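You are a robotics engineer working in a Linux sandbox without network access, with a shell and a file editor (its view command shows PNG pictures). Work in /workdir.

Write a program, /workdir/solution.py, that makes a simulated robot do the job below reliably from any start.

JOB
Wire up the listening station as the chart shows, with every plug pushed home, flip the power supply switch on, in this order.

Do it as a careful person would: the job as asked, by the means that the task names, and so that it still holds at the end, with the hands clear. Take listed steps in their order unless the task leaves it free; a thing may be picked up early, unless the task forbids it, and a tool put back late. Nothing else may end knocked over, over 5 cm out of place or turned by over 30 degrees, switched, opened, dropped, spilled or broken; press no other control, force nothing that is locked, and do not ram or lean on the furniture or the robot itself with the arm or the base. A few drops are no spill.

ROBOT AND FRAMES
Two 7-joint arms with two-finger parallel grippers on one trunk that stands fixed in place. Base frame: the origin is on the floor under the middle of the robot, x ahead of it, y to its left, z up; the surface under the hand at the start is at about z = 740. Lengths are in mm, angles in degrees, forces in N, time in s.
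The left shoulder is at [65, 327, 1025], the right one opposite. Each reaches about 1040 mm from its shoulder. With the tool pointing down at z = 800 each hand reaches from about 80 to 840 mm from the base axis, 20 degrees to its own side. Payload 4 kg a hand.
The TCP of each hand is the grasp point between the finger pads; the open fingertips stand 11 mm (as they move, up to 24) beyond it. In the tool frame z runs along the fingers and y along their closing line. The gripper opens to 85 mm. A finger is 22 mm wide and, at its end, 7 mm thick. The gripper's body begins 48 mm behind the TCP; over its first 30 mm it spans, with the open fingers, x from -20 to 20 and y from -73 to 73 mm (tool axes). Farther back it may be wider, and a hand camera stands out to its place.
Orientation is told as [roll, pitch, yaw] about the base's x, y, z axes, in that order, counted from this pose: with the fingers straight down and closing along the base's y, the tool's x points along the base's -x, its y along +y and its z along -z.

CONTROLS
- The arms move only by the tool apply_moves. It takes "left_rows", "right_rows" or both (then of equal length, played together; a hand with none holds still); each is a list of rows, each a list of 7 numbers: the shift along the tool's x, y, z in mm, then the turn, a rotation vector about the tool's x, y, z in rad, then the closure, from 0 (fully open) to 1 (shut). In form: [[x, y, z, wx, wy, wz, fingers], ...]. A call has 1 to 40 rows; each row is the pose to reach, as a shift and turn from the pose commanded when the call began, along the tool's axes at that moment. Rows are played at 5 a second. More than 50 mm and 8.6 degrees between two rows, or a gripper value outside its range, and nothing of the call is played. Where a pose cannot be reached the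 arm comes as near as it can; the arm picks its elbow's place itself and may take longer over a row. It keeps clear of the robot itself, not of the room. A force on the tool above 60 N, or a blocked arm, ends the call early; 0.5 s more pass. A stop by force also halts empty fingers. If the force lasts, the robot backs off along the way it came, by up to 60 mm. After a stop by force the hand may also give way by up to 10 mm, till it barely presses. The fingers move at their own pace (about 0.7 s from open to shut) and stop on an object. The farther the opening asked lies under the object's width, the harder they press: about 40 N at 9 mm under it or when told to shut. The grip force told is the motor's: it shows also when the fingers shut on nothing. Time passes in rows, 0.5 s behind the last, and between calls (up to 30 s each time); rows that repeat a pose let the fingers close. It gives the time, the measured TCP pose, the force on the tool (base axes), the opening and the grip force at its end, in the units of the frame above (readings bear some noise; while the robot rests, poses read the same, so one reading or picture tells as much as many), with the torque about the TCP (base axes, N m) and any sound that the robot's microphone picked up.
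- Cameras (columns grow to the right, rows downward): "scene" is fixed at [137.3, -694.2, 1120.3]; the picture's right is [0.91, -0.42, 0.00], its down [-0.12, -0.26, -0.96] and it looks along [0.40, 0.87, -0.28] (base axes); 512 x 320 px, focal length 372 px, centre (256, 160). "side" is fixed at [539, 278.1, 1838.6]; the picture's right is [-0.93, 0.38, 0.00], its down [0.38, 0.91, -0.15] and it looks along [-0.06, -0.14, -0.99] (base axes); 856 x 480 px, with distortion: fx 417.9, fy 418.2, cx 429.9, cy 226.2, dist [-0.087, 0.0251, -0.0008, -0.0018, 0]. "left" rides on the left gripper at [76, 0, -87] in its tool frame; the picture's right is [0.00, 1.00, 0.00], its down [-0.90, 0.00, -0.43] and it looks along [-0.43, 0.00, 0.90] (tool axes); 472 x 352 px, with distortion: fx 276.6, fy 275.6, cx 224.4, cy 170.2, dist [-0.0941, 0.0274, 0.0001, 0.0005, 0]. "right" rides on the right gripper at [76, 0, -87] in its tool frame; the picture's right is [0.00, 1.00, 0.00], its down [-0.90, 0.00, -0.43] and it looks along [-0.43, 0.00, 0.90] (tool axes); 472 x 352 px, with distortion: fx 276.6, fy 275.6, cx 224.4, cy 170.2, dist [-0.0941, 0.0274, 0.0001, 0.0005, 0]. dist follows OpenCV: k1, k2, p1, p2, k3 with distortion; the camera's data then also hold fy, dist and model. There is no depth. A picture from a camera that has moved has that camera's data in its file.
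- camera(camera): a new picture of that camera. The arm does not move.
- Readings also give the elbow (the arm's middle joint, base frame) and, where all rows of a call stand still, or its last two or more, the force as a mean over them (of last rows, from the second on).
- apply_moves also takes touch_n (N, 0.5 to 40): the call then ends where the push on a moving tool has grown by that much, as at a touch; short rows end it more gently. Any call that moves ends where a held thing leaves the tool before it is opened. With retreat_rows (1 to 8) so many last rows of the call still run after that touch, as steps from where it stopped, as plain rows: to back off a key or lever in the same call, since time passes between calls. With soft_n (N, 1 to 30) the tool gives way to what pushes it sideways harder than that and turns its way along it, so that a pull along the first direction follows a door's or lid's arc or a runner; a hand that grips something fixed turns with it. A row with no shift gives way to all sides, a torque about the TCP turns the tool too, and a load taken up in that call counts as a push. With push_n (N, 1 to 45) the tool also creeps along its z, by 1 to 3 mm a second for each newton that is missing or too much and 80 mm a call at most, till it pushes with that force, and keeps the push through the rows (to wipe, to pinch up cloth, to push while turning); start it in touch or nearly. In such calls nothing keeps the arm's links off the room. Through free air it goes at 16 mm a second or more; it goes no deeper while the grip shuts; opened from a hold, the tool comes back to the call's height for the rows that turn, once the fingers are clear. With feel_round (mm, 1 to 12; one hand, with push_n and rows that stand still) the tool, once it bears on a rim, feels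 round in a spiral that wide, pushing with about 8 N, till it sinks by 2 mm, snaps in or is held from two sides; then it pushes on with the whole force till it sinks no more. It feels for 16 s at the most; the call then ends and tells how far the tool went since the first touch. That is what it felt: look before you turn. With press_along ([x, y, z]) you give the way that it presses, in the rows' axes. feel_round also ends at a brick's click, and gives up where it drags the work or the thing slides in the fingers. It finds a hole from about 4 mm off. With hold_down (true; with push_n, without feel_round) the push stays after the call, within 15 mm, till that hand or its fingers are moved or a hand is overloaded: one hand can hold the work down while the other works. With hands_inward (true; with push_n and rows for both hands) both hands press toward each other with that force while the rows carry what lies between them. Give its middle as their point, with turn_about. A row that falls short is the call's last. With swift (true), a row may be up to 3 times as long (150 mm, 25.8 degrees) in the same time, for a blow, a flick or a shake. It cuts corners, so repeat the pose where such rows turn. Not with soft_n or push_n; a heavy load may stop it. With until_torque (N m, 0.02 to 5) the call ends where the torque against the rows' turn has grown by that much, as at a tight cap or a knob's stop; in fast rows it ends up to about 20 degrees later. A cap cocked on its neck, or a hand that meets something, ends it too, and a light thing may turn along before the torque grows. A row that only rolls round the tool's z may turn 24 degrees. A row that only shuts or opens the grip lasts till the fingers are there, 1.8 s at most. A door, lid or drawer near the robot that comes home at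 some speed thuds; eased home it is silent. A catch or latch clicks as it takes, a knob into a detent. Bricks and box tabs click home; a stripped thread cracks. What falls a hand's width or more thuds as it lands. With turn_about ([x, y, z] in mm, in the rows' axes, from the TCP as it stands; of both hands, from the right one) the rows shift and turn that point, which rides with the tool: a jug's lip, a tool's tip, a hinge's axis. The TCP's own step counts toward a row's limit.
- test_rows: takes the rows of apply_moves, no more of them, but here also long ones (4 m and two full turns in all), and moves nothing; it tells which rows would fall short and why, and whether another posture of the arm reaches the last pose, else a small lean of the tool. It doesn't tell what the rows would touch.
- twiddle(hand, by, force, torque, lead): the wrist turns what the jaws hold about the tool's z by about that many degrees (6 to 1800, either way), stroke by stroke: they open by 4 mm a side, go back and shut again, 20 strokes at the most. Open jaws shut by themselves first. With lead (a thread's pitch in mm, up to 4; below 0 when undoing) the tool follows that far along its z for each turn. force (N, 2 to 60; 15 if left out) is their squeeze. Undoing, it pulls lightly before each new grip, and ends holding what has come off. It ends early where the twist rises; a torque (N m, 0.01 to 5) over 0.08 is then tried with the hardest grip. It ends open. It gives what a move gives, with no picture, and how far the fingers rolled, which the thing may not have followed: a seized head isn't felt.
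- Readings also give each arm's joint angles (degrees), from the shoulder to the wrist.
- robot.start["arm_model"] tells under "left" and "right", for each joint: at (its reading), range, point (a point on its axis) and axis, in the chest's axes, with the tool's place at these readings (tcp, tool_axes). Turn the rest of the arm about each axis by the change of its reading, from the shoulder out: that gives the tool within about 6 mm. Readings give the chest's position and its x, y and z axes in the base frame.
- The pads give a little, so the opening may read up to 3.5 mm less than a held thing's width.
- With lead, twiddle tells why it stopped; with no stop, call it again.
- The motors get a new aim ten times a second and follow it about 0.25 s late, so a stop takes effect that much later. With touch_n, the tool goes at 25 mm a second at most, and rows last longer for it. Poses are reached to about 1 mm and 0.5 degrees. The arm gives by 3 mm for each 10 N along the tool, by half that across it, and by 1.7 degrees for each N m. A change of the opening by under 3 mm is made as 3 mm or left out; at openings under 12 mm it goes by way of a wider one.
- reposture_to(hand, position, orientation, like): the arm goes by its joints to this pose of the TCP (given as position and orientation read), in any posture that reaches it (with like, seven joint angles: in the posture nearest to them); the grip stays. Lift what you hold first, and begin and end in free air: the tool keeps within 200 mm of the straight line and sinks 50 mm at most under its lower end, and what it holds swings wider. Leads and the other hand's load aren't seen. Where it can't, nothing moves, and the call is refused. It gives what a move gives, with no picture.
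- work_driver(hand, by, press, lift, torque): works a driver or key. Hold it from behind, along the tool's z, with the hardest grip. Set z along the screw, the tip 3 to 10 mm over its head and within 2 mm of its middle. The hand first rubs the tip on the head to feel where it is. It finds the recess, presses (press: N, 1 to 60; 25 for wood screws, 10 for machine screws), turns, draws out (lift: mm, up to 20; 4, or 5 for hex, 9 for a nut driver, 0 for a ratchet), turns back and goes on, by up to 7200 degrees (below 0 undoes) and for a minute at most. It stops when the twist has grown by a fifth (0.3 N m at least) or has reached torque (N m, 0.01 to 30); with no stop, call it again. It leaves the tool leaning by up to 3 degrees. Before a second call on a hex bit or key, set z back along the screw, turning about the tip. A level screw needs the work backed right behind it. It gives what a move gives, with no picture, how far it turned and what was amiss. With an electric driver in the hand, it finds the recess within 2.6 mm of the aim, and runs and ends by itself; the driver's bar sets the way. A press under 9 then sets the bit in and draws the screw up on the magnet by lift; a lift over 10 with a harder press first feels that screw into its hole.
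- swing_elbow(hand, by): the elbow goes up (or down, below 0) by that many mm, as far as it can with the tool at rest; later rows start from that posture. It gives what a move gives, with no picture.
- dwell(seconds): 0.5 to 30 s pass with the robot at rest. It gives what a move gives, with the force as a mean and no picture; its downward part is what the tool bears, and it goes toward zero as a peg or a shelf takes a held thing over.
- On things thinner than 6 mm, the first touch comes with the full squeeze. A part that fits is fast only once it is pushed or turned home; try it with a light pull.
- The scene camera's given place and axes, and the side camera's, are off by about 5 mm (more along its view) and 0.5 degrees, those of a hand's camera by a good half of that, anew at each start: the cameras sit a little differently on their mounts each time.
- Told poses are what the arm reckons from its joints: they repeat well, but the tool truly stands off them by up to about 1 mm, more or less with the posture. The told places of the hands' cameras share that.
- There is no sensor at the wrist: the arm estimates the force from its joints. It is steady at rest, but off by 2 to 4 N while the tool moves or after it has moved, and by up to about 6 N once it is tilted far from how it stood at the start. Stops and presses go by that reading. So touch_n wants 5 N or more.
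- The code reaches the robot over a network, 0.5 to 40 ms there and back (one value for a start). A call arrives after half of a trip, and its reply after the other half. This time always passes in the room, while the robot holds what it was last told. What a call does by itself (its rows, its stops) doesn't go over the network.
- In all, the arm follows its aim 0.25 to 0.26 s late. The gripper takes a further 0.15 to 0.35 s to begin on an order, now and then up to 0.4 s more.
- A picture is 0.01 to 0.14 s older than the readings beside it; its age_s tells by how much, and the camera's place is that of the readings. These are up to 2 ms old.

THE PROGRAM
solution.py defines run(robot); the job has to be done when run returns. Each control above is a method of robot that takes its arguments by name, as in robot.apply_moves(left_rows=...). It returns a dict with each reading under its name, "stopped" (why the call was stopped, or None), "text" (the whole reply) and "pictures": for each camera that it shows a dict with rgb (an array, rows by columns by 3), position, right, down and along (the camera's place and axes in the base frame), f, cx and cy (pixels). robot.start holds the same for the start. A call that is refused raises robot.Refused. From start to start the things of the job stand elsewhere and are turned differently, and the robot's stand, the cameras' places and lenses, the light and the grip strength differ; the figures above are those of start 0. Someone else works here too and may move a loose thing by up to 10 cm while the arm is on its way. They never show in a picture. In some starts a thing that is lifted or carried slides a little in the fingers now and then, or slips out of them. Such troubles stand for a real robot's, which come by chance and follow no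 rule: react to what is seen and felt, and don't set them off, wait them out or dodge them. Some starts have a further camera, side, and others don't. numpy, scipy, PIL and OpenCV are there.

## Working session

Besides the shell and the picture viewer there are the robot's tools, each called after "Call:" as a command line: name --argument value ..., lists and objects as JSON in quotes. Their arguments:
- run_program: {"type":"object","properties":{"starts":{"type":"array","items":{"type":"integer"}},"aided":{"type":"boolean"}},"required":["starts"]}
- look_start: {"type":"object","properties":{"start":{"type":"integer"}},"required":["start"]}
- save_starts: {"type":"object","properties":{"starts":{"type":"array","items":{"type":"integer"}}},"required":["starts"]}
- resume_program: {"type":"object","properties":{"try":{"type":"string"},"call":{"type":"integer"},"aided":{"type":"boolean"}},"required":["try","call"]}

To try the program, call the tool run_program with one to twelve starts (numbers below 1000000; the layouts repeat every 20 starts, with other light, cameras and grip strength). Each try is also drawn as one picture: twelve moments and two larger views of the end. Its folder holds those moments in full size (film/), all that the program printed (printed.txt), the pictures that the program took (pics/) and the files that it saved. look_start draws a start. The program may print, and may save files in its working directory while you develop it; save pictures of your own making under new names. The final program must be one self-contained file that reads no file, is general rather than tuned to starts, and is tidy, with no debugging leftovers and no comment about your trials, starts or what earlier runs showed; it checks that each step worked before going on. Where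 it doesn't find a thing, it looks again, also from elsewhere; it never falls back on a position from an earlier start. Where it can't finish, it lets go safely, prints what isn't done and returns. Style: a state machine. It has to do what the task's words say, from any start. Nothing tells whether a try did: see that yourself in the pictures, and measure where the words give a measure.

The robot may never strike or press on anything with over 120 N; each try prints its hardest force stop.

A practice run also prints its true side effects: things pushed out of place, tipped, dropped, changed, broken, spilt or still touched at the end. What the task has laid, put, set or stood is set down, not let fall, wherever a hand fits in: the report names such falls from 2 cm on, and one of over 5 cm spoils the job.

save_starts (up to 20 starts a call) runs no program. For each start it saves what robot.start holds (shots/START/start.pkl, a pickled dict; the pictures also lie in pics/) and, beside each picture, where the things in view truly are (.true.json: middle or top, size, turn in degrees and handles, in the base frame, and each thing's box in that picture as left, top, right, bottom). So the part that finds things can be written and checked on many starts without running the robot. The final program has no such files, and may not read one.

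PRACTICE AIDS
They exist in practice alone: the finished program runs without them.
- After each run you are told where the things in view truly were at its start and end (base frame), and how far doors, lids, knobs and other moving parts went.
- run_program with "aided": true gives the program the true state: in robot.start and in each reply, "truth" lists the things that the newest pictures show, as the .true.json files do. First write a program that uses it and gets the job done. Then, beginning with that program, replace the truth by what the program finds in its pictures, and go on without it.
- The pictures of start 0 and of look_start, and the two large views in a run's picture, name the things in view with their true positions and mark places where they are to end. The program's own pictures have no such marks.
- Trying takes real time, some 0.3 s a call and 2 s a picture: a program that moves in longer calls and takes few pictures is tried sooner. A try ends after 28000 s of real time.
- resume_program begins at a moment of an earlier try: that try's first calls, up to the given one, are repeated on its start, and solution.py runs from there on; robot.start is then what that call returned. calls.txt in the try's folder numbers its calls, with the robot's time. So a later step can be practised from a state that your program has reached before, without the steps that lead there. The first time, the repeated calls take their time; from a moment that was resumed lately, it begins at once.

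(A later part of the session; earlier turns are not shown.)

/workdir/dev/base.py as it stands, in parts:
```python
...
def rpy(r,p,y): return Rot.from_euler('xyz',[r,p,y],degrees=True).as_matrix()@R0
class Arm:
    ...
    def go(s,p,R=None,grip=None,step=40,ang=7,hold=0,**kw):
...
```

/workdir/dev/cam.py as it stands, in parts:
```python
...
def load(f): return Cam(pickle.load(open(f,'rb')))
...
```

Call:
resume_program --try "runs/003_start0" --call 15 --aided true

```text
start 0: the program ran to its end; ended at 116 s after 93 calls; force stops 0; side effects: yellow plug a is still touched; picture: runs/004_start0/film.png
truly, at the start (base frame, mm): yellow lead middle [426.0, 275.0, 742.0]; yellow plug middle [509.0, 355.0, 746.0], turned -63.0 degrees; yellow plug middle [539.0, 294.0, 746.0], turned -63.0 degrees; red lead middle [342.0, -33.0, 741.0]; red plug middle [446.0, 16.0, 746.0], turned -82.0 degrees; red plug middle [456.0, -51.0, 746.0], turned -82.0 degrees; grey lead middle [437.0, 442.0, 742.0]; grey plug middle [538.0, 496.0, 745.0], turned -79.0 degrees; grey plug middle [551.0, 429.0, 745.0], turned -79.0 degrees; blue lead middle [379.0, -190.0, 743.0]; blue plug middle [496.0, -195.0, 746.0], turned -109.0 degrees; blue plug middle [474.0, -259.0, 746.0], turned -109.0 degrees; white lead middle [415.0, 113.0, 742.0]; white plug middle [525.0, 155.0, 745.0], turned -86.0 degrees; white plug middle [530.0, 87.0, 745.0], turned -86.0 degrees; power supply switch middle [672.0, 435.0, 804.0], turned to -12.0 degrees (shut -12.0, open 12.0)
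truly, at the end (base frame, mm): yellow lead middle [474.0, 410.0, 748.0]; yellow plug middle [614.0, 461.0, 770.0], turned -90.0 degrees; yellow plug middle [542.0, 298.0, 746.0], turned -119.0 degrees; red lead middle [342.0, -33.0, 741.0]; red plug middle [446.0, 16.0, 746.0], turned -82.0 degrees; red plug middle [456.0, -51.0, 746.0], turned -82.0 degrees; grey lead middle [437.0, 442.0, 742.0]; grey plug middle [538.0, 496.0, 745.0], turned -79.0 degrees; grey plug middle [551.0, 429.0, 745.0], turned -79.0 degrees; blue lead middle [379.0, -190.0, 743.0]; blue plug middle [496.0, -195.0, 746.0], turned -109.0 degrees; blue plug middle [474.0, -259.0, 746.0], turned -109.0 degrees; white lead middle [415.0, 113.0, 742.0]; white plug middle [525.0, 155.0, 745.0], turned -86.0 degrees; white plug middle [530.0, 87.0, 745.0], turned -86.0 degrees; power supply switch middle [672.0, 435.0, 804.0], turned to -12.0 degrees (shut -12.0, open 12.0)
truly, parts that move: power supply switch turns from -12 (shut) to 12 (open) degrees: -12 at the start, -12 to -12 on the way, -12 at the end
11.9  
l [610.  461.  791.5] -> [604.7, 461.5, 792.0] [0.1, -14.3, 0.0] F [-14.23, 2.13, 3.32] op 11.9  
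l [611.  461.  791.5] -> [605.2, 461.6, 792.1] [0.1, -14.2, 0.0] F [-15.73, 2.37, 3.86] op 11.9  
l [612.  461.  791.5] -> [605.3, 461.6, 792.1] [0.1, -14.1, 0.0] F [-16.23, 2.37, 3.91] op 11.9  
l [613.  461.  791.5] -> [605.7, 461.6, 792.2] [0.1, -14.0, 0.0] F [-18.22, 1.75, 4.62] op 11.9  
l [614.  461.  791.5] -> [605.9, 461.6, 792.3] [0.1, -13.9, 0.0] F [-20.04, 1.86, 5.41] op 11.9  
l [615.  461.  791.5] -> [606.0, 461.6, 792.4] [0.1, -13.9, 0.0] F [-20.72, 1.84, 5.51] op 11.9  
l [616.  461.  791.5] -> [610.0, 461.7, 792.2] [0.1, -14.2, 0.0] F [-15.03, 2.72, 3.73] op 11.9  snap
l [617.  461.  791.5] -> [610.1, 461.7, 792.2] [0.1, -14.1, 0.0] F [-18.89, 2.09, 4.78] op 11.9  
[([615.0, 461.0, 770.0], -90.0, 89), ([542.0, 298.0, 746.0], -119.0, 90)]
l [616.  461.  791.5] -> [610.1, 461.7, 792.2] [0.1, -14.2, 0.0] F [-16.1, 2.82, 4.06] op 11.9  
l [615.  461.  791.5] -> [610.1, 461.7, 792.1] [0.1, -14.2, 0.0] F [-14.12, 2.49, 3.47] op 11.9  
l [614.  461.  791.5] -> [610.1, 461.7, 792.1] [0.1, -14.4, 0.0] F [-11.26, 3.26, 2.68] op 11.9  
l [613.  461.  791.5] -> [610.0, 461.7, 792.0] [0.1, -14.5, 0.0] F [-9.39, 3.01, 2.11] op 11.9  
l [612.  461.  791.5] -> [610.0, 461.7, 791.9] [0.1, -14.7, 0.0] F [-6.73, 3.76, 1.36] op 11.9  
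l [611.  461.  791.5] -> [609.9, 461.7, 791.9] [0.1, -14.8, 0.0] F [-5.02, 3.37, 0.79] op 11.9  
l [610.  461.  791.5] -> [609.9, 461.8, 791.8] [0.1, -14.9, -0.1] F [-3.34, 2.99, 0.26] op 11.9  
l [609.  461.  791.5] -> [609.8, 461.7, 791.8] [0.1, -15.1, 0.0] F [-0.23, 3.74, -0.19] op 11.9  
l [608.  461.  791.5] -> [609.8, 461.7, 791.7] [0.0, -15.2, 0.0] F [1.7, 3.47, -0.57] op 11.9  
l [607.  461.  791.5] -> [609.7, 461.7, 791.7] [0.1, -15.4, 0.1] F [4.6, 3.93, -1.4] op 11.9  
l [606.  461.  791.5] -> [609.7, 461.7, 791.7] [0.0, -15.4, 0.1] F [4.74, 3.91, -1.49] op 11.9  
l [605.  461.  791.5] -> [609.8, 461.7, 791.6] [0.0, -15.5, 0.1] F [6.72, 3.53, -2.12] op 11.9  
l [604.  461.  791.5] -> [609.7, 461.7, 791.6] [0.0, -15.6, 0.1] F [10.36, 4.19, -4.54] op 11.9  
l [603.  461.  791.5] -> [609.7, 461.7, 791.5] [0.0, -15.7, 0.1] F [12.44, 3.84, -5.19] op 11.9  
l [602.  461.  791.5] -> [609.3, 461.7, 791.5] [0.0, -15.8, 0.1] F [14.88, 4.35, -5.75] op 11.9  
l [601.  461.  791.5] -> [608.2, 461.5, 791.2] [0.0, -15.8, 0.1] F [15.62, 3.58, -5.16] op 11.9  
[([614.0, 461.0, 770.0], -90.0, 91), ([542.0, 298.0, 746.0], -119.0, 90)]
```

```bash
cd /workdir; head -34 runs/004_start0/printed.txt | cut -c1-200
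```

```text
['stopped', 'text', 'time', 'left_position', 'left_orientation', 'left_wrist_force', 'left_torque', 'left_opening', 'left_grasp_force', 'left_joint angles', 'left_elbow', 'right_position', 'right_orie
(0, 5) pre [595.1 460.6 796.2] post [600.6 460.6 796.2] [-1.9  0.  -1.2] None stopped in row 6
(0, 3) pre [594.7 460.2 794.6] post [601.  461.3 792.3] [ 0.   2.2 -4.5] None stopped in row 7
(0, 2) pre [595.9 460.7 793.6] post [601.7 461.7 792.1] [ 0.1  1.2 -5.2] None stopped in row 6
(0, 1.5) pre [594.5 460.2 792.5] post [600.7 461.5 792. ] [-0.1  2.6 -1.7] None stopped in row 5
(0, 1) pre [595.3 460.6 792.3] post [601.9 461.5 792. ] [-0.2 -0.4 -1.9] None stopped in row 6
(0, 0) pre [595.1 460.8 791.8] post [600.4 460.1 792. ] [ 0.4  0.9 -1.7] None stopped in row 5
(0, -1) pre [595.1 460.8 790.2] post [601.1 460.6 790. ] [ 0.5  0.9 -1.9] None stopped in row 6
(0, -1.5) pre [595.4 460.8 789.9] post [600.9 460.6 789.7] [-0.6  0.  -1.4] None stopped in row 6
(0, -2) pre [595.4 460.9 789.4] post [601.  460.8 789.7] [ 1.4 -0.3 -2.2] None stopped in row 6
(0, -3) pre [595.3 460.7 788.4] post [600.6 460.6 788.4] [-0.4  0.3 -3.5] None stopped in row 6
(1, 0) pre [595.5 461.6 791.7] post [600.5 461.4 791.8] [ 1.5 -1.2 -2.5] None stopped in row 5
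(1.5, 0) pre [595.1 462.1 791.6] post [602.1 461.6 791.9] [ 0.5 -0.5 -1.7] None stopped in row 6
(2, 0) pre [594.5 462.1 791.6] post [601.3 461.6 791.7] [ 0.2 -0.1 -0.4] None stopped in row 6
(3, 0) pre [595.4 464.  791.4] post [601.7 461.9 791.8] [ 1.1 -0.6 -2.2] None stopped in row 6
(-1, 0) pre [595.3 459.4 791.6] post [600.3 461.3 791.9] [-0.8  2.3 -1.7] None stopped in row 5
(-1.5, 0) pre [595.2 459.8 790.8] post [601.2 461.3 791.8] [-0.9  2.4  0.7] None stopped in row 5
(-2, 0) pre [594.9 458.9 791.6] post [601.8 461.2 791.9] [-0.2  2.5  0.5] None stopped in row 6
(-3, 0) pre [594.5 457.9 791.3] post [600.5 457.2 791.1] [ 0.4  0.6 -1.1] None stopped in row 6
l [595.  461.  791.5] -> [595.6, 460.4, 791.4] [0.1, -14.7, 0.2] F [1.4, -0.5, -1.2] op 11.9  
l [598.  461.  791.5] -> [598.0, 460.6, 791.4] [0.1, -14.7, 0.2] F [0.4, -0.14, -1.55] op 11.9  
l [599.  461.  791.5] -> [598.9, 460.1, 791.4] [0.1, -14.7, 0.2] F [-0.27, 0.3, -1.97] op 11.9  
l [600.  461.  791.5] -> [600.2, 460.6, 791.2] [0.1, -14.7, 0.2] F [0.3, 0.6, -2.19] op 11.9  
l [601.  461.  791.5] -> [600.7, 461.2, 791.6] [0.3, -14.8, 0.3] F [-0.74, 2.17, -0.2] op 11.9  
l [602.  461.  791.5] -> [601.9, 461.3, 792.1] [0.2, -14.7, 0.3] F [-2.35, 2.2, 0.6] op 11.9  
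l [603.  461.  791.5] -> [602.2, 461.2, 792.1] [0.2, -14.7, 0.3] F [-3.56, 2.37, 0.89] op 11.9  
l [604.  461.  791.5] -> [602.4, 461.5, 791.7] [0.2, -14.9, 0.0] F [-4.41, 2.16, 1.12] op 11.9  
l [605.  461.  791.5] -> [602.5, 461.5, 791.8] [0.2, -14.9, 0.0] F [-5.79, 2.15, 1.95] op 11.9  
l [606.  461.  791.5] -> [603.1, 461.4, 792.0] [0.2, -14.7, 0.0] F [-8.2, 1.71, 2.39] op 11.9  
l [607.  461.  791.5] -> [603.1, 461.4, 792.1] [0.2, -14.7, 0.0] F [-9.09, 1.67, 2.47] op 11.9  
l [608.  461.  791.5] -> [604.2, 461.5, 791.9] [0.2, -14.6, 0.0] F [-11.25, 2.51, 2.61] op 11.9  
l [609.  461.  791.5] -> [604.4, 461.5, 791.9] [0.1, -14.4, 0.0] F [-12.2, 2.28, 2.74] op 11.9  
l [610.  461.  791.5] -> [604.7, 461.5, 792.0] [0.1, -14.3, 0.0] F [-14.23, 2.13, 3.32] op 11.9  
l [611.  461.  791.5] -> [605.2, 461.6, 792.1] [0.1, -14.2, 0.0] F [-15.73, 2.37, 3.86] op 11.9  
```

```bash
cd /workdir; cat > dev/kin.py <<'EOF'
class Kin:
    def __init__(s,m,chest):
        s.at=np.array(m['at'],float); s.lim=np.array(m['range'],float); s.pt=np.array(m['point'],float)+chest
        s.ax=np.array(m['axis'],float); s.ax/=np.linalg.norm(s.ax,axis=1,keepdims=True)
        s.tcp=np.array(m['tcp'],float)+chest; s.R=np.array(m['tool_axes'],float).T
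    def fk(s,q):
        R=np.eye(3); t=np.zeros(3); P=[];A=[]
        for i in range(7):
            P.append(R@s.pt[i]+t); A.append(R@s.ax[i])
            Q=Rot.from_rotvec(s.ax[i]*np.radians(q[i]-s.at[i])).as_matrix()
            t=t+R@(s.pt[i]-Q@s.pt[i]); R=R@Q
        return R@s.tcp+t,R@s.R,np.array(P),np.array(A)
EOF
cat dev/base.py dev/kin.py > solution.py; cat >> solution.py <<'EOF'
def run(robot):
    st={'last':robot.start}
    L=Arm(robot,'left',st); Rr=Arm(robot,'right',st)
    def show(A,tag=''):
        print(tag,A.p,st['last'][A.h+'_orientation'],st['last'][A.h+'_joint angles'],'elb',st['last'][A.h+'_elbow'],(st['last']['stopped'] or '')[:150])
    def rep(A,p,rp,like):
        try:
            st['last']=robot.reposture_to(hand=A.h,position=p,orientation=rp,like=like); A.cp=A.p; A.cR=A.R; show(A,'rep t=%.1f'%st['last']['time'])
        except robot.Refused as e: print('refused',e)
    L.quiet=Rr.quiet=True
    rep(Rr,[430,-300,1050],[0,0,0],[119,-26,88,82,-154,-98,-28])
    rep(L,[430,330,1050],[0,0,0],[119,-26,88,82,-154,-98,-28])
    for A,sg in ((Rr,-1),(L,1)):
        rows=A.rows([600,0,900],rpy(0,-15,0),step=400,ang=90)
        r=robot.test_rows(**{A.h+'_rows':rows}); print(r)
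        rows=A.rows([900,0,900],rpy(0,-15,0),step=200,ang=90)
        r=robot.test_rows(**{A.h+'_rows':rows}); print(r)
        for x,y,yaw in [(600,400,0),(600,400,60),(600,400,120),(600,400,0),(600,400,-60),(600,400,-120),(600,400,0),(600,200,0),(600,0,0),(600,-120,0),(500,0,0),(500,0,-70),(500,0,-130),(500,0,0),(500,0,70),(500,0,130),(500,0,0),(380,0,0),(380,200,0),(380,400,0),(380,400,60),(380,400,-60),(450,500,0),(400,450,0)]:
            A.go([x,sg*y,900 if x>550 else 860],rpy(0,-15,sg*yaw)); show(A,str((x,sg*y,sg*yaw)))
        A.go([400,sg*450,1050],rpy(0,0,0))
EOF
```

```text
(no output)
```

Call:
run_program --starts '[8]'

```text
start 8: the program ran to its end; ended at 146 s after 56 calls; force stops 0; side effects: none; picture: runs/005_start8/film.png
truly, at the start (base frame, mm): yellow lead middle [512.0, 143.0, 742.0]; yellow plug middle [625.0, 169.0, 746.0], turned -95.0 degrees; yellow plug middle [619.0, 101.0, 746.0], turned -96.0 degrees; red lead middle [499.0, -101.0, 742.0]; red plug middle [567.0, -8.0, 746.0], turned -53.0 degrees; red plug middle [607.0, -63.0, 746.0], turned -53.0 degrees; grey lead middle [509.0, 315.0, 742.0]; grey plug middle [605.0, 378.0, 745.0], turned -74.0 degrees; grey plug middle [624.0, 313.0, 745.0], turned -74.0 degrees; blue lead middle [452.0, -232.0, 743.0]; blue plug middle [565.0, -202.0, 746.0], turned -92.0 degrees; blue plug middle [562.0, -270.0, 746.0], turned -92.0 degrees; white lead middle [479.0, 113.0, 743.0]; white plug middle [595.0, 135.0, 745.0], turned -93.0 degrees; white plug middle [587.0, 67.0, 745.0], turned -97.0 degrees; power supply switch middle [722.0, 435.0, 804.0], turned to -12.0 degrees (shut -12.0, open 12.0)
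truly, at the end (base frame, mm): yellow lead middle [512.0, 143.0, 742.0]; yellow plug middle [625.0, 169.0, 746.0], turned -95.0 degrees; yellow plug middle [619.0, 101.0, 746.0], turned -96.0 degrees; red lead middle [499.0, -101.0, 742.0]; red plug middle [567.0, -8.0, 746.0], turned -53.0 degrees; red plug middle [607.0, -63.0, 746.0], turned -53.0 degrees; grey lead middle [509.0, 315.0, 742.0]; grey plug middle [605.0, 378.0, 745.0], turned -74.0 degrees; grey plug middle [624.0, 313.0, 745.0], turned -74.0 degrees; blue lead middle [452.0, -232.0, 743.0]; blue plug middle [565.0, -202.0, 746.0], turned -92.0 degrees; blue plug middle [562.0, -270.0, 746.0], turned -92.0 degrees; white lead middle [479.0, 113.0, 743.0]; white plug middle [595.0, 135.0, 745.0], turned -93.0 degrees; white plug middle [587.0, 67.0, 745.0], turned -97.0 degrees; power supply switch middle [722.0, 435.0, 804.0], turned to -12.0 degrees (shut -12.0, open 12.0)
truly, parts that move: power supply switch turns from -12 (shut) to 12 (open) degrees: -12 at the start, -12 to -12 on the way, -12 at the end
, 1197.9] 
(600, 400, -120) [599.3 400.4 899.9] [0.1, -15.2, -119.8] [136.0, -73.8, 87.8, 67.2, -119.6, -99.1, 92.9] elb [357.0, 601.1, 1147.9] 
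(600, 400, 0) [599.6 400.1 899.9] [-0.1, -14.9, 0.4] [129.2, -50.7, 107.9, 97.9, -119.3, -59.1, -38.4] elb [274.1, 571.0, 1296.0] 
(600, 200, 0) [599.9 200.4 900.1] [0.3, -14.8, 0.2] [156.6, -48.6, 113.8, 95.0, -118.8, -61.2, -60.4] elb [352.0, 440.0, 1308.1] 
(600, 0, 0) [600.9  43.5 901.3] [-0.1, -14.9, 0.1] [175.4, -66.8, 94.4, 80.9, -99.2, -85.9, -76.0] elb [444.1, 347.9, 1195.9] 
(600, -120, 0) [601.1  42.4 900.7] [-0.5, -14.9, 0.2] [175.2, -70.0, 89.5, 81.2, -95.2, -89.6, -76.9] elb [453.0, 351.1, 1175.0] 
(500, 0, 0) [500.4 162.  859.9] [-0.7, -15.3, 0.4] [156.1, -69.9, 85.4, 114.5, -94.8, -85.5, -92.1] elb [424.1, 478.9, 1174.9] 
(500, 0, -70) [500.  161.5 859.9] [-0.2, -15.7, -69.7] [147.7, -81.3, 75.6, 109.4, -100.7, -85.0, -9.6] elb [416.0, 543.1, 1093.9] 
(500, 0, -130) [500.5 161.8 860. ] [0.4, -15.5, -130.0] [154.2, -86.2, 72.5, 92.8, -108.5, -99.1, 58.5] elb [441.9, 504.1, 1059.0] 
(500, 0, 0) [500.5 161.2 859.7] [-0.6, -14.9, 0.6] [156.2, -69.2, 86.2, 114.0, -95.6, -84.7, -91.9] elb [421.9, 477.1, 1180.1] 
(500, 0, 70) [500.3 161.6 860. ] [-0.3, -14.7, 70.5] [168.1, -64.2, 98.4, 98.1, -107.8, -91.9, -152.8] elb [430.9, 395.0, 1214.2] 
(500, 0, 130) [500.9 163.1 860.3] [0.2, -14.4, 116.7] [175.4, -52.0, 126.0, 86.1, -134.3, -79.5, -175.3] elb [388.1, 340.8, 1287.8] 
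(500, 0, 0) [500.4 162.4 860.4] [-0.5, -15.1, -12.9] [153.0, -56.3, 98.7, 115.1, -103.4, -63.9, -73.3] elb [374.0, 475.9, 1264.1] 
(380, 0, 0) [383.1 190.3 860.1] [-0.4, -15.3, -12.8] [147.7, -48.3, 91.9, 135.8, -103.1, -58.9, -90.6] elb [327.9, 486.0, 1309.0] 
(380, 200, 0) [428.7 385.  857.7] [-0.8, -15.2, -12.8] [109.9, -60.3, 85.9, 131.2, -104.0, -62.9, -49.8] elb [193.9, 667.0, 1239.1] 
(380, 400, 0) [474.3 578.9 855. ] [-0.8, -15.4, -12.9] [95.0, -71.2, 87.6, 107.8, -106.7, -71.3, -10.0] elb [105.9, 724.1, 1166.0] 
(380, 400, 60) [473.8 579.4 855.3] [-0.7, -14.6, 47.2] [103.9, -58.3, 99.2, 112.2, -102.3, -67.5, -81.3] elb [156.9, 671.1, 1250.8] 
(380, 400, -60) [474.2 579.2 855. ] [-0.4, -15.9, -73.1] [101.0, -80.1, 81.9, 91.0, -114.1, -90.0, 58.8] elb [148.9, 734.0, 1103.1] 
(450, 500, 0) [565.4 660.9 854.1] [-0.9, -15.1, -12.8] [104.9, -75.4, 90.5, 81.2, -107.2, -76.9, 6.9] elb [176.1, 718.8, 1137.1] 
(400, 450, 0) [505.8 623.4 854. ] [-0.9, -15.1, -12.9] [97.5, -73.3, 88.9, 96.9, -107.2, -73.9, -1.4] elb [124.1, 726.1, 1151.9]
```

```bash
cd /workdir; head -40 runs/005_start8/printed.txt | cut -c1-420; python3 -c "
import pickle
s=pickle.load(open('shots/8/start.pkl','rb'))
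print(s['left_joint angles'],s['right_joint angles']); print(s['arm_model']['left']['axis']); print(s['arm_model']['right']['axis'])
for i in range(20):
    s=pickle.load(open(f'shots/{i}/start.pkl','rb')); print(i,s['left_joint angles'],s['right_joint angles'])
"
```

```text
rep t=12.0 [ 429.9 -300.  1049.6] [0.1, 0.2, -0.2] [124.1, -29.4, 91.4, 97.2, -150.5, -83.1, -36.5] elb [182.9, -490.1, 1394.3] 
rep t=23.9 [ 430.3  330.  1049.9] [0.1, 0.0, -0.1] [119.2, -29.9, 90.4, 97.5, -149.8, -83.4, -32.6] elb [169.9, 502.0, 1392.9] 
{'stopped': None, 'text': 'right hand would fall short: row 1 (row 1: joint 1 at its end (1 is at the shoulder); short by 53.0 mm and 2.0 degrees; another posture of the arm reaches the last pose)', 'right hand would fall short': 'row 1 (row 1: joint 1 at its end (1 is at the shoulder); short by 53.0 mm and 2.0 degrees; another posture of the arm reaches the last pose)', 'pictures': {}}
{'stopped': None, 'text': 'right hand would fall short: row 2, 3 (row 2: joint 1 at its end (1 is at the shoulder); short by 52.0 mm and 1.0 degrees; no clear posture reaches the last pose from here)', 'right hand would fall short': 'row 2, 3 (row 2: joint 1 at its end (1 is at the shoulder); short by 52.0 mm and 1.0 degrees; no clear posture reaches the last pose from here)', 'pictures': {}}
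(600, -400, 0) [ 601.9 -399.4  900.5] [0.0, -14.9, 0.3] [130.1, -49.1, 110.7, 97.5, -121.8, -57.1, -35.9] elb [273.0, -560.9, 1305.0] 
(600, -400, -60) [ 601.  -399.4  901.3] [0.2, -15.1, -59.8] [148.7, -42.8, 130.4, 90.5, -127.8, -63.4, -94.3] elb [309.1, -463.2, 1337.0] 
(600, -400, -120) [ 600.7 -399.7  901.8] [0.3, -15.0, -119.8] [158.8, -48.9, 140.7, 71.3, -139.2, -81.3, -140.8] elb [358.9, -427.8, 1305.0] 
(600, -400, 0) [ 600.7 -400.3  901.3] [-0.3, -15.2, 0.5] [129.3, -50.5, 107.9, 98.0, -119.0, -58.9, -37.9] elb [274.0, -570.0, 1297.0] 
(600, -400, 60) [ 600.9 -400.2  901.4] [-0.2, -15.3, 60.3] [125.4, -66.3, 92.6, 86.5, -121.2, -75.6, 30.1] elb [292.0, -634.9, 1198.9] 
(600, -400, 120) [ 600.9 -399.1  901.1] [-0.1, -14.9, 120.4] [136.4, -73.9, 87.4, 66.9, -119.0, -99.5, 93.2] elb [360.0, -599.1, 1146.8] 
(600, -400, 0) [ 601.3 -400.1  901.4] [0.0, -15.4, 0.2] [129.0, -50.8, 107.5, 98.0, -118.8, -58.9, -38.2] elb [273.9, -572.2, 1296.2] 
(600, -200, 0) [ 600.4 -199.9  901.1] [-0.1, -15.3, 0.3] [156.2, -48.6, 113.3, 95.4, -118.3, -60.8, -60.3] elb [350.8, -443.0, 1308.0] 
(600, 0, 0) [599.7 -43.3 901.7] [0.1, -15.2, 0.2] [175.3, -66.7, 94.3, 81.5, -98.9, -85.7, -76.2] elb [443.9, -348.9, 1196.9] 
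(600, 120, 0) [600.7 -43.  901.3] [0.0, -15.2, -0.3] [175.5, -66.7, 94.5, 81.2, -99.0, -85.8, -76.5] elb [444.0, -348.1, 1197.0] 
(500, 0, 0) [ 501.2 -161.8  860.4] [0.0, -15.2, -0.3] [156.2, -64.9, 90.4, 113.9, -97.6, -79.7, -91.0] elb [411.1, -472.0, 1208.9] 
(500, 0, 70) [ 501.  -161.8  860.6] [-0.1, -15.4, 70.1] [147.0, -77.6, 79.3, 109.1, -103.1, -80.5, -8.0] elb [409.0, -544.0, 1121.8] 
(500, 0, 130) [ 501.1 -161.6  860.1] [-0.4, -15.2, 130.2] [153.7, -84.2, 75.0, 92.8, -110.0, -96.8, 59.6] elb [438.8, -505.9, 1074.0] 
(500, 0, 0) [ 501.  -161.8  859.9] [0.3, -15.2, -0.4] [156.0, -64.5, 90.9, 114.1, -97.7, -78.8, -91.0] elb [408.8, -472.0, 1212.0] 
(500, 0, -70) [ 501.2 -161.8  860.1] [0.4, -15.0, -70.2] [169.1, -59.7, 104.4, 98.0, -111.3, -86.4, -150.4] elb [416.0, -384.9, 1241.9] 
(500, 0, -130) [ 501.6 -163.3  861.1] [-0.1, -14.6, -116.6] [175.5, -52.1, 125.8, 85.8, -134.0, -80.1, -175.3] elb [389.2, -341.2, 1286.9] 
(500, 0, 0) [ 501.4 -163.3  860.7] [0.3, -15.3, 13.2] [152.9, -56.5, 98.5, 115.1, -103.0, -64.2, -73.2] elb [374.9, -477.0, 1262.8] 
(380, 0, 0) [ 383.7 -191.3  860.7] [0.3, -15.6, 13.1] [147.5, -48.3, 91.7, 136.1, -102.7, -58.9, -90.5] elb [327.9, -487.0, 1309.0] 
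(380, -200, 0) [ 430.9 -386.1  858.6] [0.7, -15.3, 13.1] [109.9, -60.7, 85.6, 130.8, -103.8, -63.5, -49.3] elb [194.0, -669.1, 1236.0] 
(380, -400, 0) [ 477.2 -581.   856.7] [0.5, -15.3, 13.1] [95.3, -70.8, 87.8, 107.2, -106.9, -71.2, -9.5] elb [108.0, -723.0, 1169.1] 
(380, -400, -60) [ 476.9 -580.4  857.2] [0.5, -14.9, -46.7] [104.1, -58.1, 99.2, 111.8, -102.2, -67.6, -80.7] elb [158.9, -670.1, 1252.0] 
(380, -400, 60) [ 477.2 -580.6  857.2] [-0.1, -15.9, 73.7] [101.3, -80.2, 81.3, 90.5, -113.7, -90.4, 59.3] elb [151.1, -734.0, 1101.8] 
(450, -500, 0) [ 568.2 -661.3  856.6] [0.4, -15.0, 13.4] [105.4, -74.9, 90.9, 80.6, -107.4, -76.8, 7.5] elb [179.1, -716.8, 1141.1] 
(400, -450, 0) [ 507.6 -624.5  856.7] [0.4, -15.3, 13.3] [97.7, -73.4, 88.4, 96.7, -106.8, -74.3, -1.2] elb [125.0, -726.0, 1151.1] 
{'stopped': None, 'text': 'left hand would fall short: row 2 (row 2: joint 1 at its end (1 is at the shoulder); short by 51.0 mm and 2.0 degrees; another posture of the arm reaches the last pose)', 'left hand would fall short': 'row 2 (row 2: joint 1 at its end (1 is at the shoulder); short by 51.0 mm and 2.0 degrees; another posture of the arm reaches the last pose)', 'pictures': {}}
{'stopped': None, 'text': 'left hand would fall short: row 2, 3 (row 2: joint 1 at its end (1 is at the shoulder); short by 41.0 mm and 1.0 degrees; no clear posture reaches the last pose from here)', 'left hand would fall short': 'row 2, 3 (row 2: joint 1 at its end (1 is at the shoulder); short by 41.0 mm and 1.0 degrees; no clear posture reaches the last pose from here)', 'pictures': {}}
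(600, 400, 0) [599.3 400.1 899.5] [0.1, -14.9, -0.1] [130.1, -48.6, 111.2, 98.1, -121.9, -56.5, -36.3] elb [271.9, 558.9, 1306.9] 
(600, 400, 60) [599.4 400.4 900.7] [-0.2, -14.9, 60.2] [148.8, -42.6, 131.0, 90.5, -128.4, -63.2, -94.3] elb [309.0, 461.9, 1338.0] 
(600, 400, 120) [599.8 400.1 899.7] [0.1, -14.9, 120.0] [158.6, -49.1, 140.6, 71.1, -139.4, -81.4, -140.8] elb [360.1, 430.0, 1302.8] 
(600, 400, 0) [599.2 400.5 900.4] [0.0, -14.9, 0.1] [129.1, -50.7, 107.7, 98.0, -119.1, -59.2, -38.3] elb [273.9, 571.0, 1295.9] 
(600, 400, -60) [599.9 400.2 900. ] [-0.3, -15.2, -59.9] [125.5, -66.5, 92.7, 86.4, -121.4, -75.8, 29.9] elb [291.9, 635.1, 1197.9] 
(600, 400, -120) [599.3 400.4 899.9] [0.1, -15.2, -119.8] [136.0, -73.8, 87.8, 67.2, -119.6, -99.1, 92.9] elb [357.0, 601.1, 1147.9] 
(600, 400, 0) [599.6 400.1 899.9] [-0.1, -14.9, 0.4] [129.2, -50.7, 107.9, 97.9, -119.3, -59.1, -38.4] elb [274.1, 571.0, 1296.0] 
(600, 200, 0) [599.9 200.4 900.1] [0.3, -14.8, 0.2] [156.6, -48.6, 113.8, 95.0, -118.8, -61.2, -60.4] elb [352.0, 440.0, 1308.1] 
(600, 0, 0) [600.9  43.5 901.3] [-0.1, -14.9, 0.1] [175.4, -66.8, 94.4, 80.9, -99.2, -85.9, -76.0] elb [444.1, 347.9, 1195.9] 
(600, -120, 0) [601.1  42.4 900.7] [-0.5, -14.9, 0.2] [175.2, -70.0, 89.5, 81.2, -95.2, -89.6, -76.9] elb [453.0, 351.1, 1175.0] 
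[30.7, 15.1, 63.8, 88.9, -13.8, 84.4, -146.3] [21.8, 22.6, -17.9, 65.8, 6.8, 92.6, 141.9]
[[0.0, 0.0, -1.0], [0.51, 0.8602, 0.0], [0.2237, -0.1326, 0.9656], [-0.5203, 0.8215, 0.2333], [0.8282, 0.552, -0.0965], [-0.555, 0.8318, -0.0049], [0.0029, -0.004, -1.0]]
[[0.0, 0.0, 1.0], [-0.3722, 0.9282, 0.0], [-0.3561, -0.1428, -0.9235], [-0.6174, 0.7778, 0.1178], [-0.7858, -0.6168, -0.0462], [-0.6174, 0.7866, -0.0003], [-0.0007, -0.0002, 1.0]]
0 [119.2, -26.1, 87.9, 81.8, 26.4, 98.2, 152.5] [44.4, 18.3, -0.6, 73.6, 0.4, 88.0, 135.1]
1 [138.5, -45.8, 81.5, 88.1, 45.7, 97.3, 126.9] [15.2, 20.4, -22.9, 71.7, 7.8, 89.4, 143.1]
2 [-0.4, 16.1, -34.9, 77.6, 9.2, 89.1, 146.4] [-16.9, 15.1, -51.2, 79.1, 11.7, 91.1, 147.0]
3 [2.6, 13.3, -27.1, 74.4, 6.0, 93.8, 151.2] [-16.7, 18.1, -54.8, 81.3, 14.5, 88.1, 142.8]
4 [33.6, 28.2, 76.6, 84.4, -27.4, 88.7, -138.1] [42.3, 16.8, -1.3, 80.3, 0.4, 83.1, 136.5]
5 [-27.1, 18.9, -47.6, 83.1, 13.9, 84.0, 159.6] [-0.3, 15.4, -33.9, 75.4, 8.5, 91.7, 147.6]
6 [-3.7, 15.1, -34.5, 89.1, 8.6, 78.4, 148.4] [-8.5, 17.3, -44.8, 81.7, 12.1, 85.8, 144.1]
7 [3.0, 20.1, 33.0, 75.9, -10.8, 87.1, -151.1] [44.1, 18.1, -0.7, 68.5, 0.2, 93.3, 135.3]
8 [30.7, 15.1, 63.8, 88.9, -13.8, 84.4, -146.3] [21.8, 22.6, -17.9, 65.8, 6.8, 92.6, 141.9]
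9 [-0.3, 13.0, -30.0, 77.2, 6.4, 91.6, 151.1] [-2.9, 18.5, -40.5, 80.8, 12.0, 85.0, 142.8]
10 [58.8, 19.4, 80.4, 86.5, -19.2, 90.1, -159.2] [40.2, 13.7, -0.8, 70.2, 0.2, 96.0, 139.0]
11 [4.9, 20.5, -33.6, 82.4, 11.4, 80.5, 141.3] [-15.0, 15.6, -49.9, 79.5, 11.9, 90.2, 146.3]
12 [3.8, 1.0, -7.1, 83.8, 0.1, 95.2, 169.1] [12.8, 19.9, -24.4, 76.9, 8.1, 84.9, 143.5]
13 [123.7, -35.9, 82.9, 90.9, 35.7, 93.3, 140.0] [14.3, 22.0, -24.7, 79.3, 9.1, 80.8, 141.1]
14 [61.4, 19.7, 89.0, 84.7, -19.7, 94.6, -154.0] [37.0, 10.7, -1.5, 74.1, 0.3, 95.1, 141.4]
15 [7.2, 18.8, -30.8, 71.1, 9.5, 92.6, 143.8] [9.6, 6.4, -27.6, 80.5, 2.9, 93.8, 143.2]
16 [-15.0, 13.3, -26.0, 81.4, 5.8, 86.6, 169.2] [36.5, 15.7, -8.0, 80.9, 2.4, 83.5, 135.8]
17 [25.3, 20.9, 48.6, 79.3, -15.6, 86.6, -157.7] [45.3, 19.4, -0.6, 75.0, 0.2, 85.5, 134.2]
18 [-13.3, 10.1, -38.3, 86.8, 6.3, 85.2, 154.8] [-0.4, 19.5, -39.1, 80.5, 12.2, 84.2, 141.8]
19 [3.7, 15.3, -29.1, 77.1, 7.5, 89.4, 148.0] [-8.5, 12.7, -38.6, 76.6, 7.9, 93.3, 151.0]
```

```bash
cd /workdir; cat > dev/naive.py <<'EOF'
import numpy as np, cv2, pickle
from scipy.spatial.transform import Rotation as Rot
R0=np.diag([-1.,1.,-1.])
def rpy(r,p,y): return Rot.from_euler('xyz',[r,p,y],degrees=True).as_matrix()@R0
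LIKE=[-61,30,-90,97,-150,-83,-36]
class Hand:
    def __init__(s,robot,name,st):
        s.r=robot; s.h=name; s.st=st; s.sg=1 if name=='left' else -1; s.grip=0.; s.rebase()
    def get(s,k): return s.st['last'][s.h+'_'+k]
    @property
    def p(s): return np.array(s.get('position'),float)
    @property
    def e(s): return np.array(s.get('orientation'),float)
    def rebase(s): s.cp=s.p; s.ce=s.e
    def rows(s,way,g,step,ang):
        Ra=rpy(*s.ce); p0,e0=s.cp,s.ce; out=[]
        for p,e in way:
            p=np.array(p,float); e=np.array(e,float)
            n=int(max(1,np.ceil(np.linalg.norm(p-p0)/step),np.ceil(np.linalg.norm(e-e0)/ang)))
            for k in range(1,n+1):
                out.append((p0+(p-p0)*k/n,e0+(e-e0)*k/n))
            p0,e0=p,e
        return out
    def enc(s,poses,g):
        Ra=rpy(*s.ce)
        return [[float(v) for v in (*(Ra.T@(p-s.cp)),*Rot.from_matrix(Ra.T@rpy(*e)).as_rotvec(),g)] for p,e in poses]
    def go(s,*way,width=None,step=40,ang=7.5,hold=0,**kw):
        if width is not None: s.grip=1-width/85
        poses=s.rows(way,s.grip,step,ang); poses+=[poses[-1]]*hold
        for i in range(0,len(poses),40):
            ch=poses[i:i+40]
            r=s.r.apply_moves(**{s.h+'_rows':s.enc(ch,s.grip)},**kw); s.st['last']=r
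            if r['stopped']:
                if 'touch_n' in kw:
                    d=ch[-1][0]-s.cp; s.cp=s.cp+np.clip(np.dot(s.p-s.cp,d)/(d@d),0,1)*d
                else: print('STOP',r['stopped']); s.rebase()
                break
            if any('short' in k for k in r): print('SHORT',[(k,r[k]) for k in r if 'short' in k]); s.rebase(); break
            s.cp,s.ce=ch[-1]
        return r
    def look(s,name):
        r=s.r.camera(camera=s.h); d=dict(r['pictures'][s.h])
        d.update(tcp=s.p,e=s.e,opening=s.get('opening'),hand=s.h,truth=things(r),q=s.get('joint angles'))
        s.st['n']+=1
        pickle.dump(d,open('%03d_%s.pkl'%(s.st['n'],name),'wb')); return d
def things(r): return r['truth'] if isinstance(r['truth'],list) else r['truth']['things']
SOCK=dict(yellow=(26.3,-129.5),red=(-26.3,-268.7),grey=(-185.7,-311),blue=(-355,-514),white=(-435.5,-664.5))
GEO=dict(yellow=(12,12,48,9.5),red=(12,12,48,9.5),grey=(21,11,47,9),blue=(15,13,51,13),white=(11,11,52,14))
def plugs(tt,col): return [t for t in tt if t['name']==col+' plug']
def run(robot):
    st={'last':robot.start,'n':0}
    H=[Hand(robot,'left',st),Hand(robot,'right',st)]
    sw=[t for t in things(robot.start) if 'switch' in t['name']][0]['centre']; X=sw[0]-42; Y=sw[1]
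    for A in (H[1],H[0]):
        st['last']=robot.reposture_to(hand=A.h,position=[430,A.sg*320,1080],orientation=[0,0,0],like=LIKE); A.rebase()
    def high(A): return [max(X-110,400),Y-320+A.sg*250,1020],[0,20,0]
    def survey():
        tt={}
        for A in H: A.go(high(A),width=85)
        for A in H:
            for t in A.look('survey')['truth']: tt[(t['name'],tuple(np.round(np.array(t['centre'])/4)))]=t
        out=[]
        for t in tt.values():
            if not any(o['name']==t['name'] and np.linalg.norm(np.subtract(o['centre'],t['centre']))<5 for o in out): out.append(t)
        return out
    def park(A): A.go(([400,A.sg*470,1050],[0,0,0]))
    T=-15
    def tcp(col,c,yaw,z):
        w,h,l,tip=GEO[col]; d=np.array([np.cos(np.radians(yaw)),np.sin(np.radians(yaw)),0])
        g=np.array([c[0],c[1],z+1.5+11*np.sin(np.radians(-T))])+d*(l/2-tip-15)
        return g-rpy(0,T,yaw)[:,2]*24
    def reach(A,p,yaw):
        w=p-310*rpy(0,T,yaw)[:,2]; return np.linalg.norm(w-[60,A.sg*330,1025])
    def brief(t): return (t['centre'],t['yaw']+90,t['tilt'],t['size'],t['foot_top_z'])
    for A in H:
        B=H[A is H[0]]; park(B)
        y=Y-320+A.sg*190
        for dx,dy,z,e in [(-60,0,850,(0,-25,0)),(-60,40,830,(0,-25,-35)),(-60,-40,830,(0,-25,35)),(-50,0,800,(0,-40,0)),(-40,0,870,(0,0,0)),(-70,0,850,(25,-20,0)),(-70,0,850,(-25,-20,0))]:
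            A.go(([X+dx,y+dy,z],e)); A.look('cal')
        A.go(high(A))
    for col in ['yellow','grey','white','blue','red']:
        w,h,l,tip=GEO[col]; free=list(SOCK[col]); n=0
        while free and n<5:
            n+=1
            tt=survey(); P=[t for t in plugs(tt,col) if not (t['centre'][2]>762 and t['centre'][0]>X-25)]
            if not P: print('no plug'); break
            P.sort(key=lambda t:-t['centre'][1])
            if len(free)==2:
                k=0 if np.mean([t['centre'][1] for t in P])<Y+np.mean(free) else -1
                t=P[k]; u=free[k]
            else: t=P[0]; u=free[0]
            c=np.array(t['centre']); yaw=(t['yaw']+90+180)%360-180
            p=tcp(col,c,yaw,c[2]-h/2 if c[2]>748 else 740); goal=np.array([X+tip-l/2,Y+u,770]); q=tcp(col,goal,0,770-h/2)
            A=min(H,key=lambda A:max(reach(A,p,yaw),reach(A,q,0))); relay=max(reach(A,p,yaw),reach(A,q,0))>725
            if relay:
                A=min(H,key=lambda A:reach(A,p,yaw)); goal=np.array([X-110,-A.sg*60,746]); q=tcp(col,goal,0,740)
            park(H[A is H[0]])
            print(col,A.h,'plug',brief(t),'to',u,'relay',relay,'reach',round(reach(A,p,yaw)),round(reach(A,q,0)))
            e=(0,T,yaw); d=np.array([np.cos(np.radians(yaw)),np.sin(np.radians(yaw)),0])
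            A.go((c+[0,0,130]+d*35,(0,10,yaw)),width=w+14); A.look('top_'+col)
            A.go((p+[0,0,50],e)); tt=A.look('hover_'+col)['truth']
            t2=min(plugs(tt,col),key=lambda t:np.linalg.norm(t['centre']-c))
            if np.linalg.norm(t2['centre']-c)>3: print('   MOVED',brief(t2)); A.go((A.cp+[0,0,120],e)); continue
            A.go((p,e),step=25,hold=1); A.look('open_'+col); f=A.get('wrist_force')
            A.go((p,e),width=0,hold=2); tt=A.look('shut_'+col)['truth']
            def inhand(tt):
                t=min(plugs(tt,col),key=lambda t:np.linalg.norm(t['centre']-A.p)); return np.round(rpy(*A.e).T@(t['centre']-A.p),1).tolist(),round((t['yaw']+90-A.e[2]+180)%360-180),t['tilt']
            print('   F',f,'op',A.get('opening'),'inhand',inhand(tt),'q',np.round(A.get('joint angles')))
            if abs(A.get('opening')-w)>3:
                A.go((p,e),width=w+14,hold=2); A.go((p+[0,0,120],e)); print('   BAD GRASP'); break
            e0=(0,T,0); zc=q[2]+(42 if relay else 13); xm=min(p[0],X-80)
            A.go(([p[0],p[1],zc],e),([xm,p[1],zc],e),([X-80,q[1],zc],e0),step=20,ang=6)
            if relay:
                A.go(([q[0],q[1],zc],e0),(q,e0),step=20); A.go((q,e0),width=w+14,hold=2); A.go((q+[0,0,120],e0)); continue
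            pre=q-[tip+12,0,0]
            A.go(([pre[0],q[1],zc],e0),(pre,e0),step=20,hold=1); tt=A.look('pre_'+col)['truth']
            print('   pre op',A.get('opening'),'inhand',inhand(tt),'err',np.round(A.p-pre,1),'F',A.get('wrist_force'),'q',np.round(A.get('joint angles')))
            log=[]; ok=False
            A.go((q-[tip+2,0,0],e0),step=5)
            for dx in (-tip+4,0,4,8,12,16,20):
                r=A.go((q+[dx,0,0],e0),step=3,hold=2); log.append((np.round(A.p-q,1).tolist(),round(r[A.h+'_mean force'][0]),r.get('heard','')))
                if 'heard' in r: ok=True; break
                if A.p[0]-q[0]<-tip+1.5 and dx>=0: break
            print('   push',ok,log)
            if not ok:
                A.look('fail_'+col); A.go((pre,e0),step=10); A.go((pre+[-80,0,0],e0),(pre+[-80,0,-24],e0),step=20)
                A.go((A.cp,e0),width=w+14,hold=2); A.go((A.cp+[0,0,120],e0)); continue
            A.go((A.p,e0),step=10); A.go((A.cp,e0),width=w+10,hold=2); tt=A.look('in_'+col)['truth']
            print('   in',[brief(t)[:3] for t in plugs(tt,col)])
            A.go((A.cp+[-25,0,90],e0)); free.remove(u)
    survey()
EOF
cp dev/naive.py solution.py
```

```text
(no output)
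```

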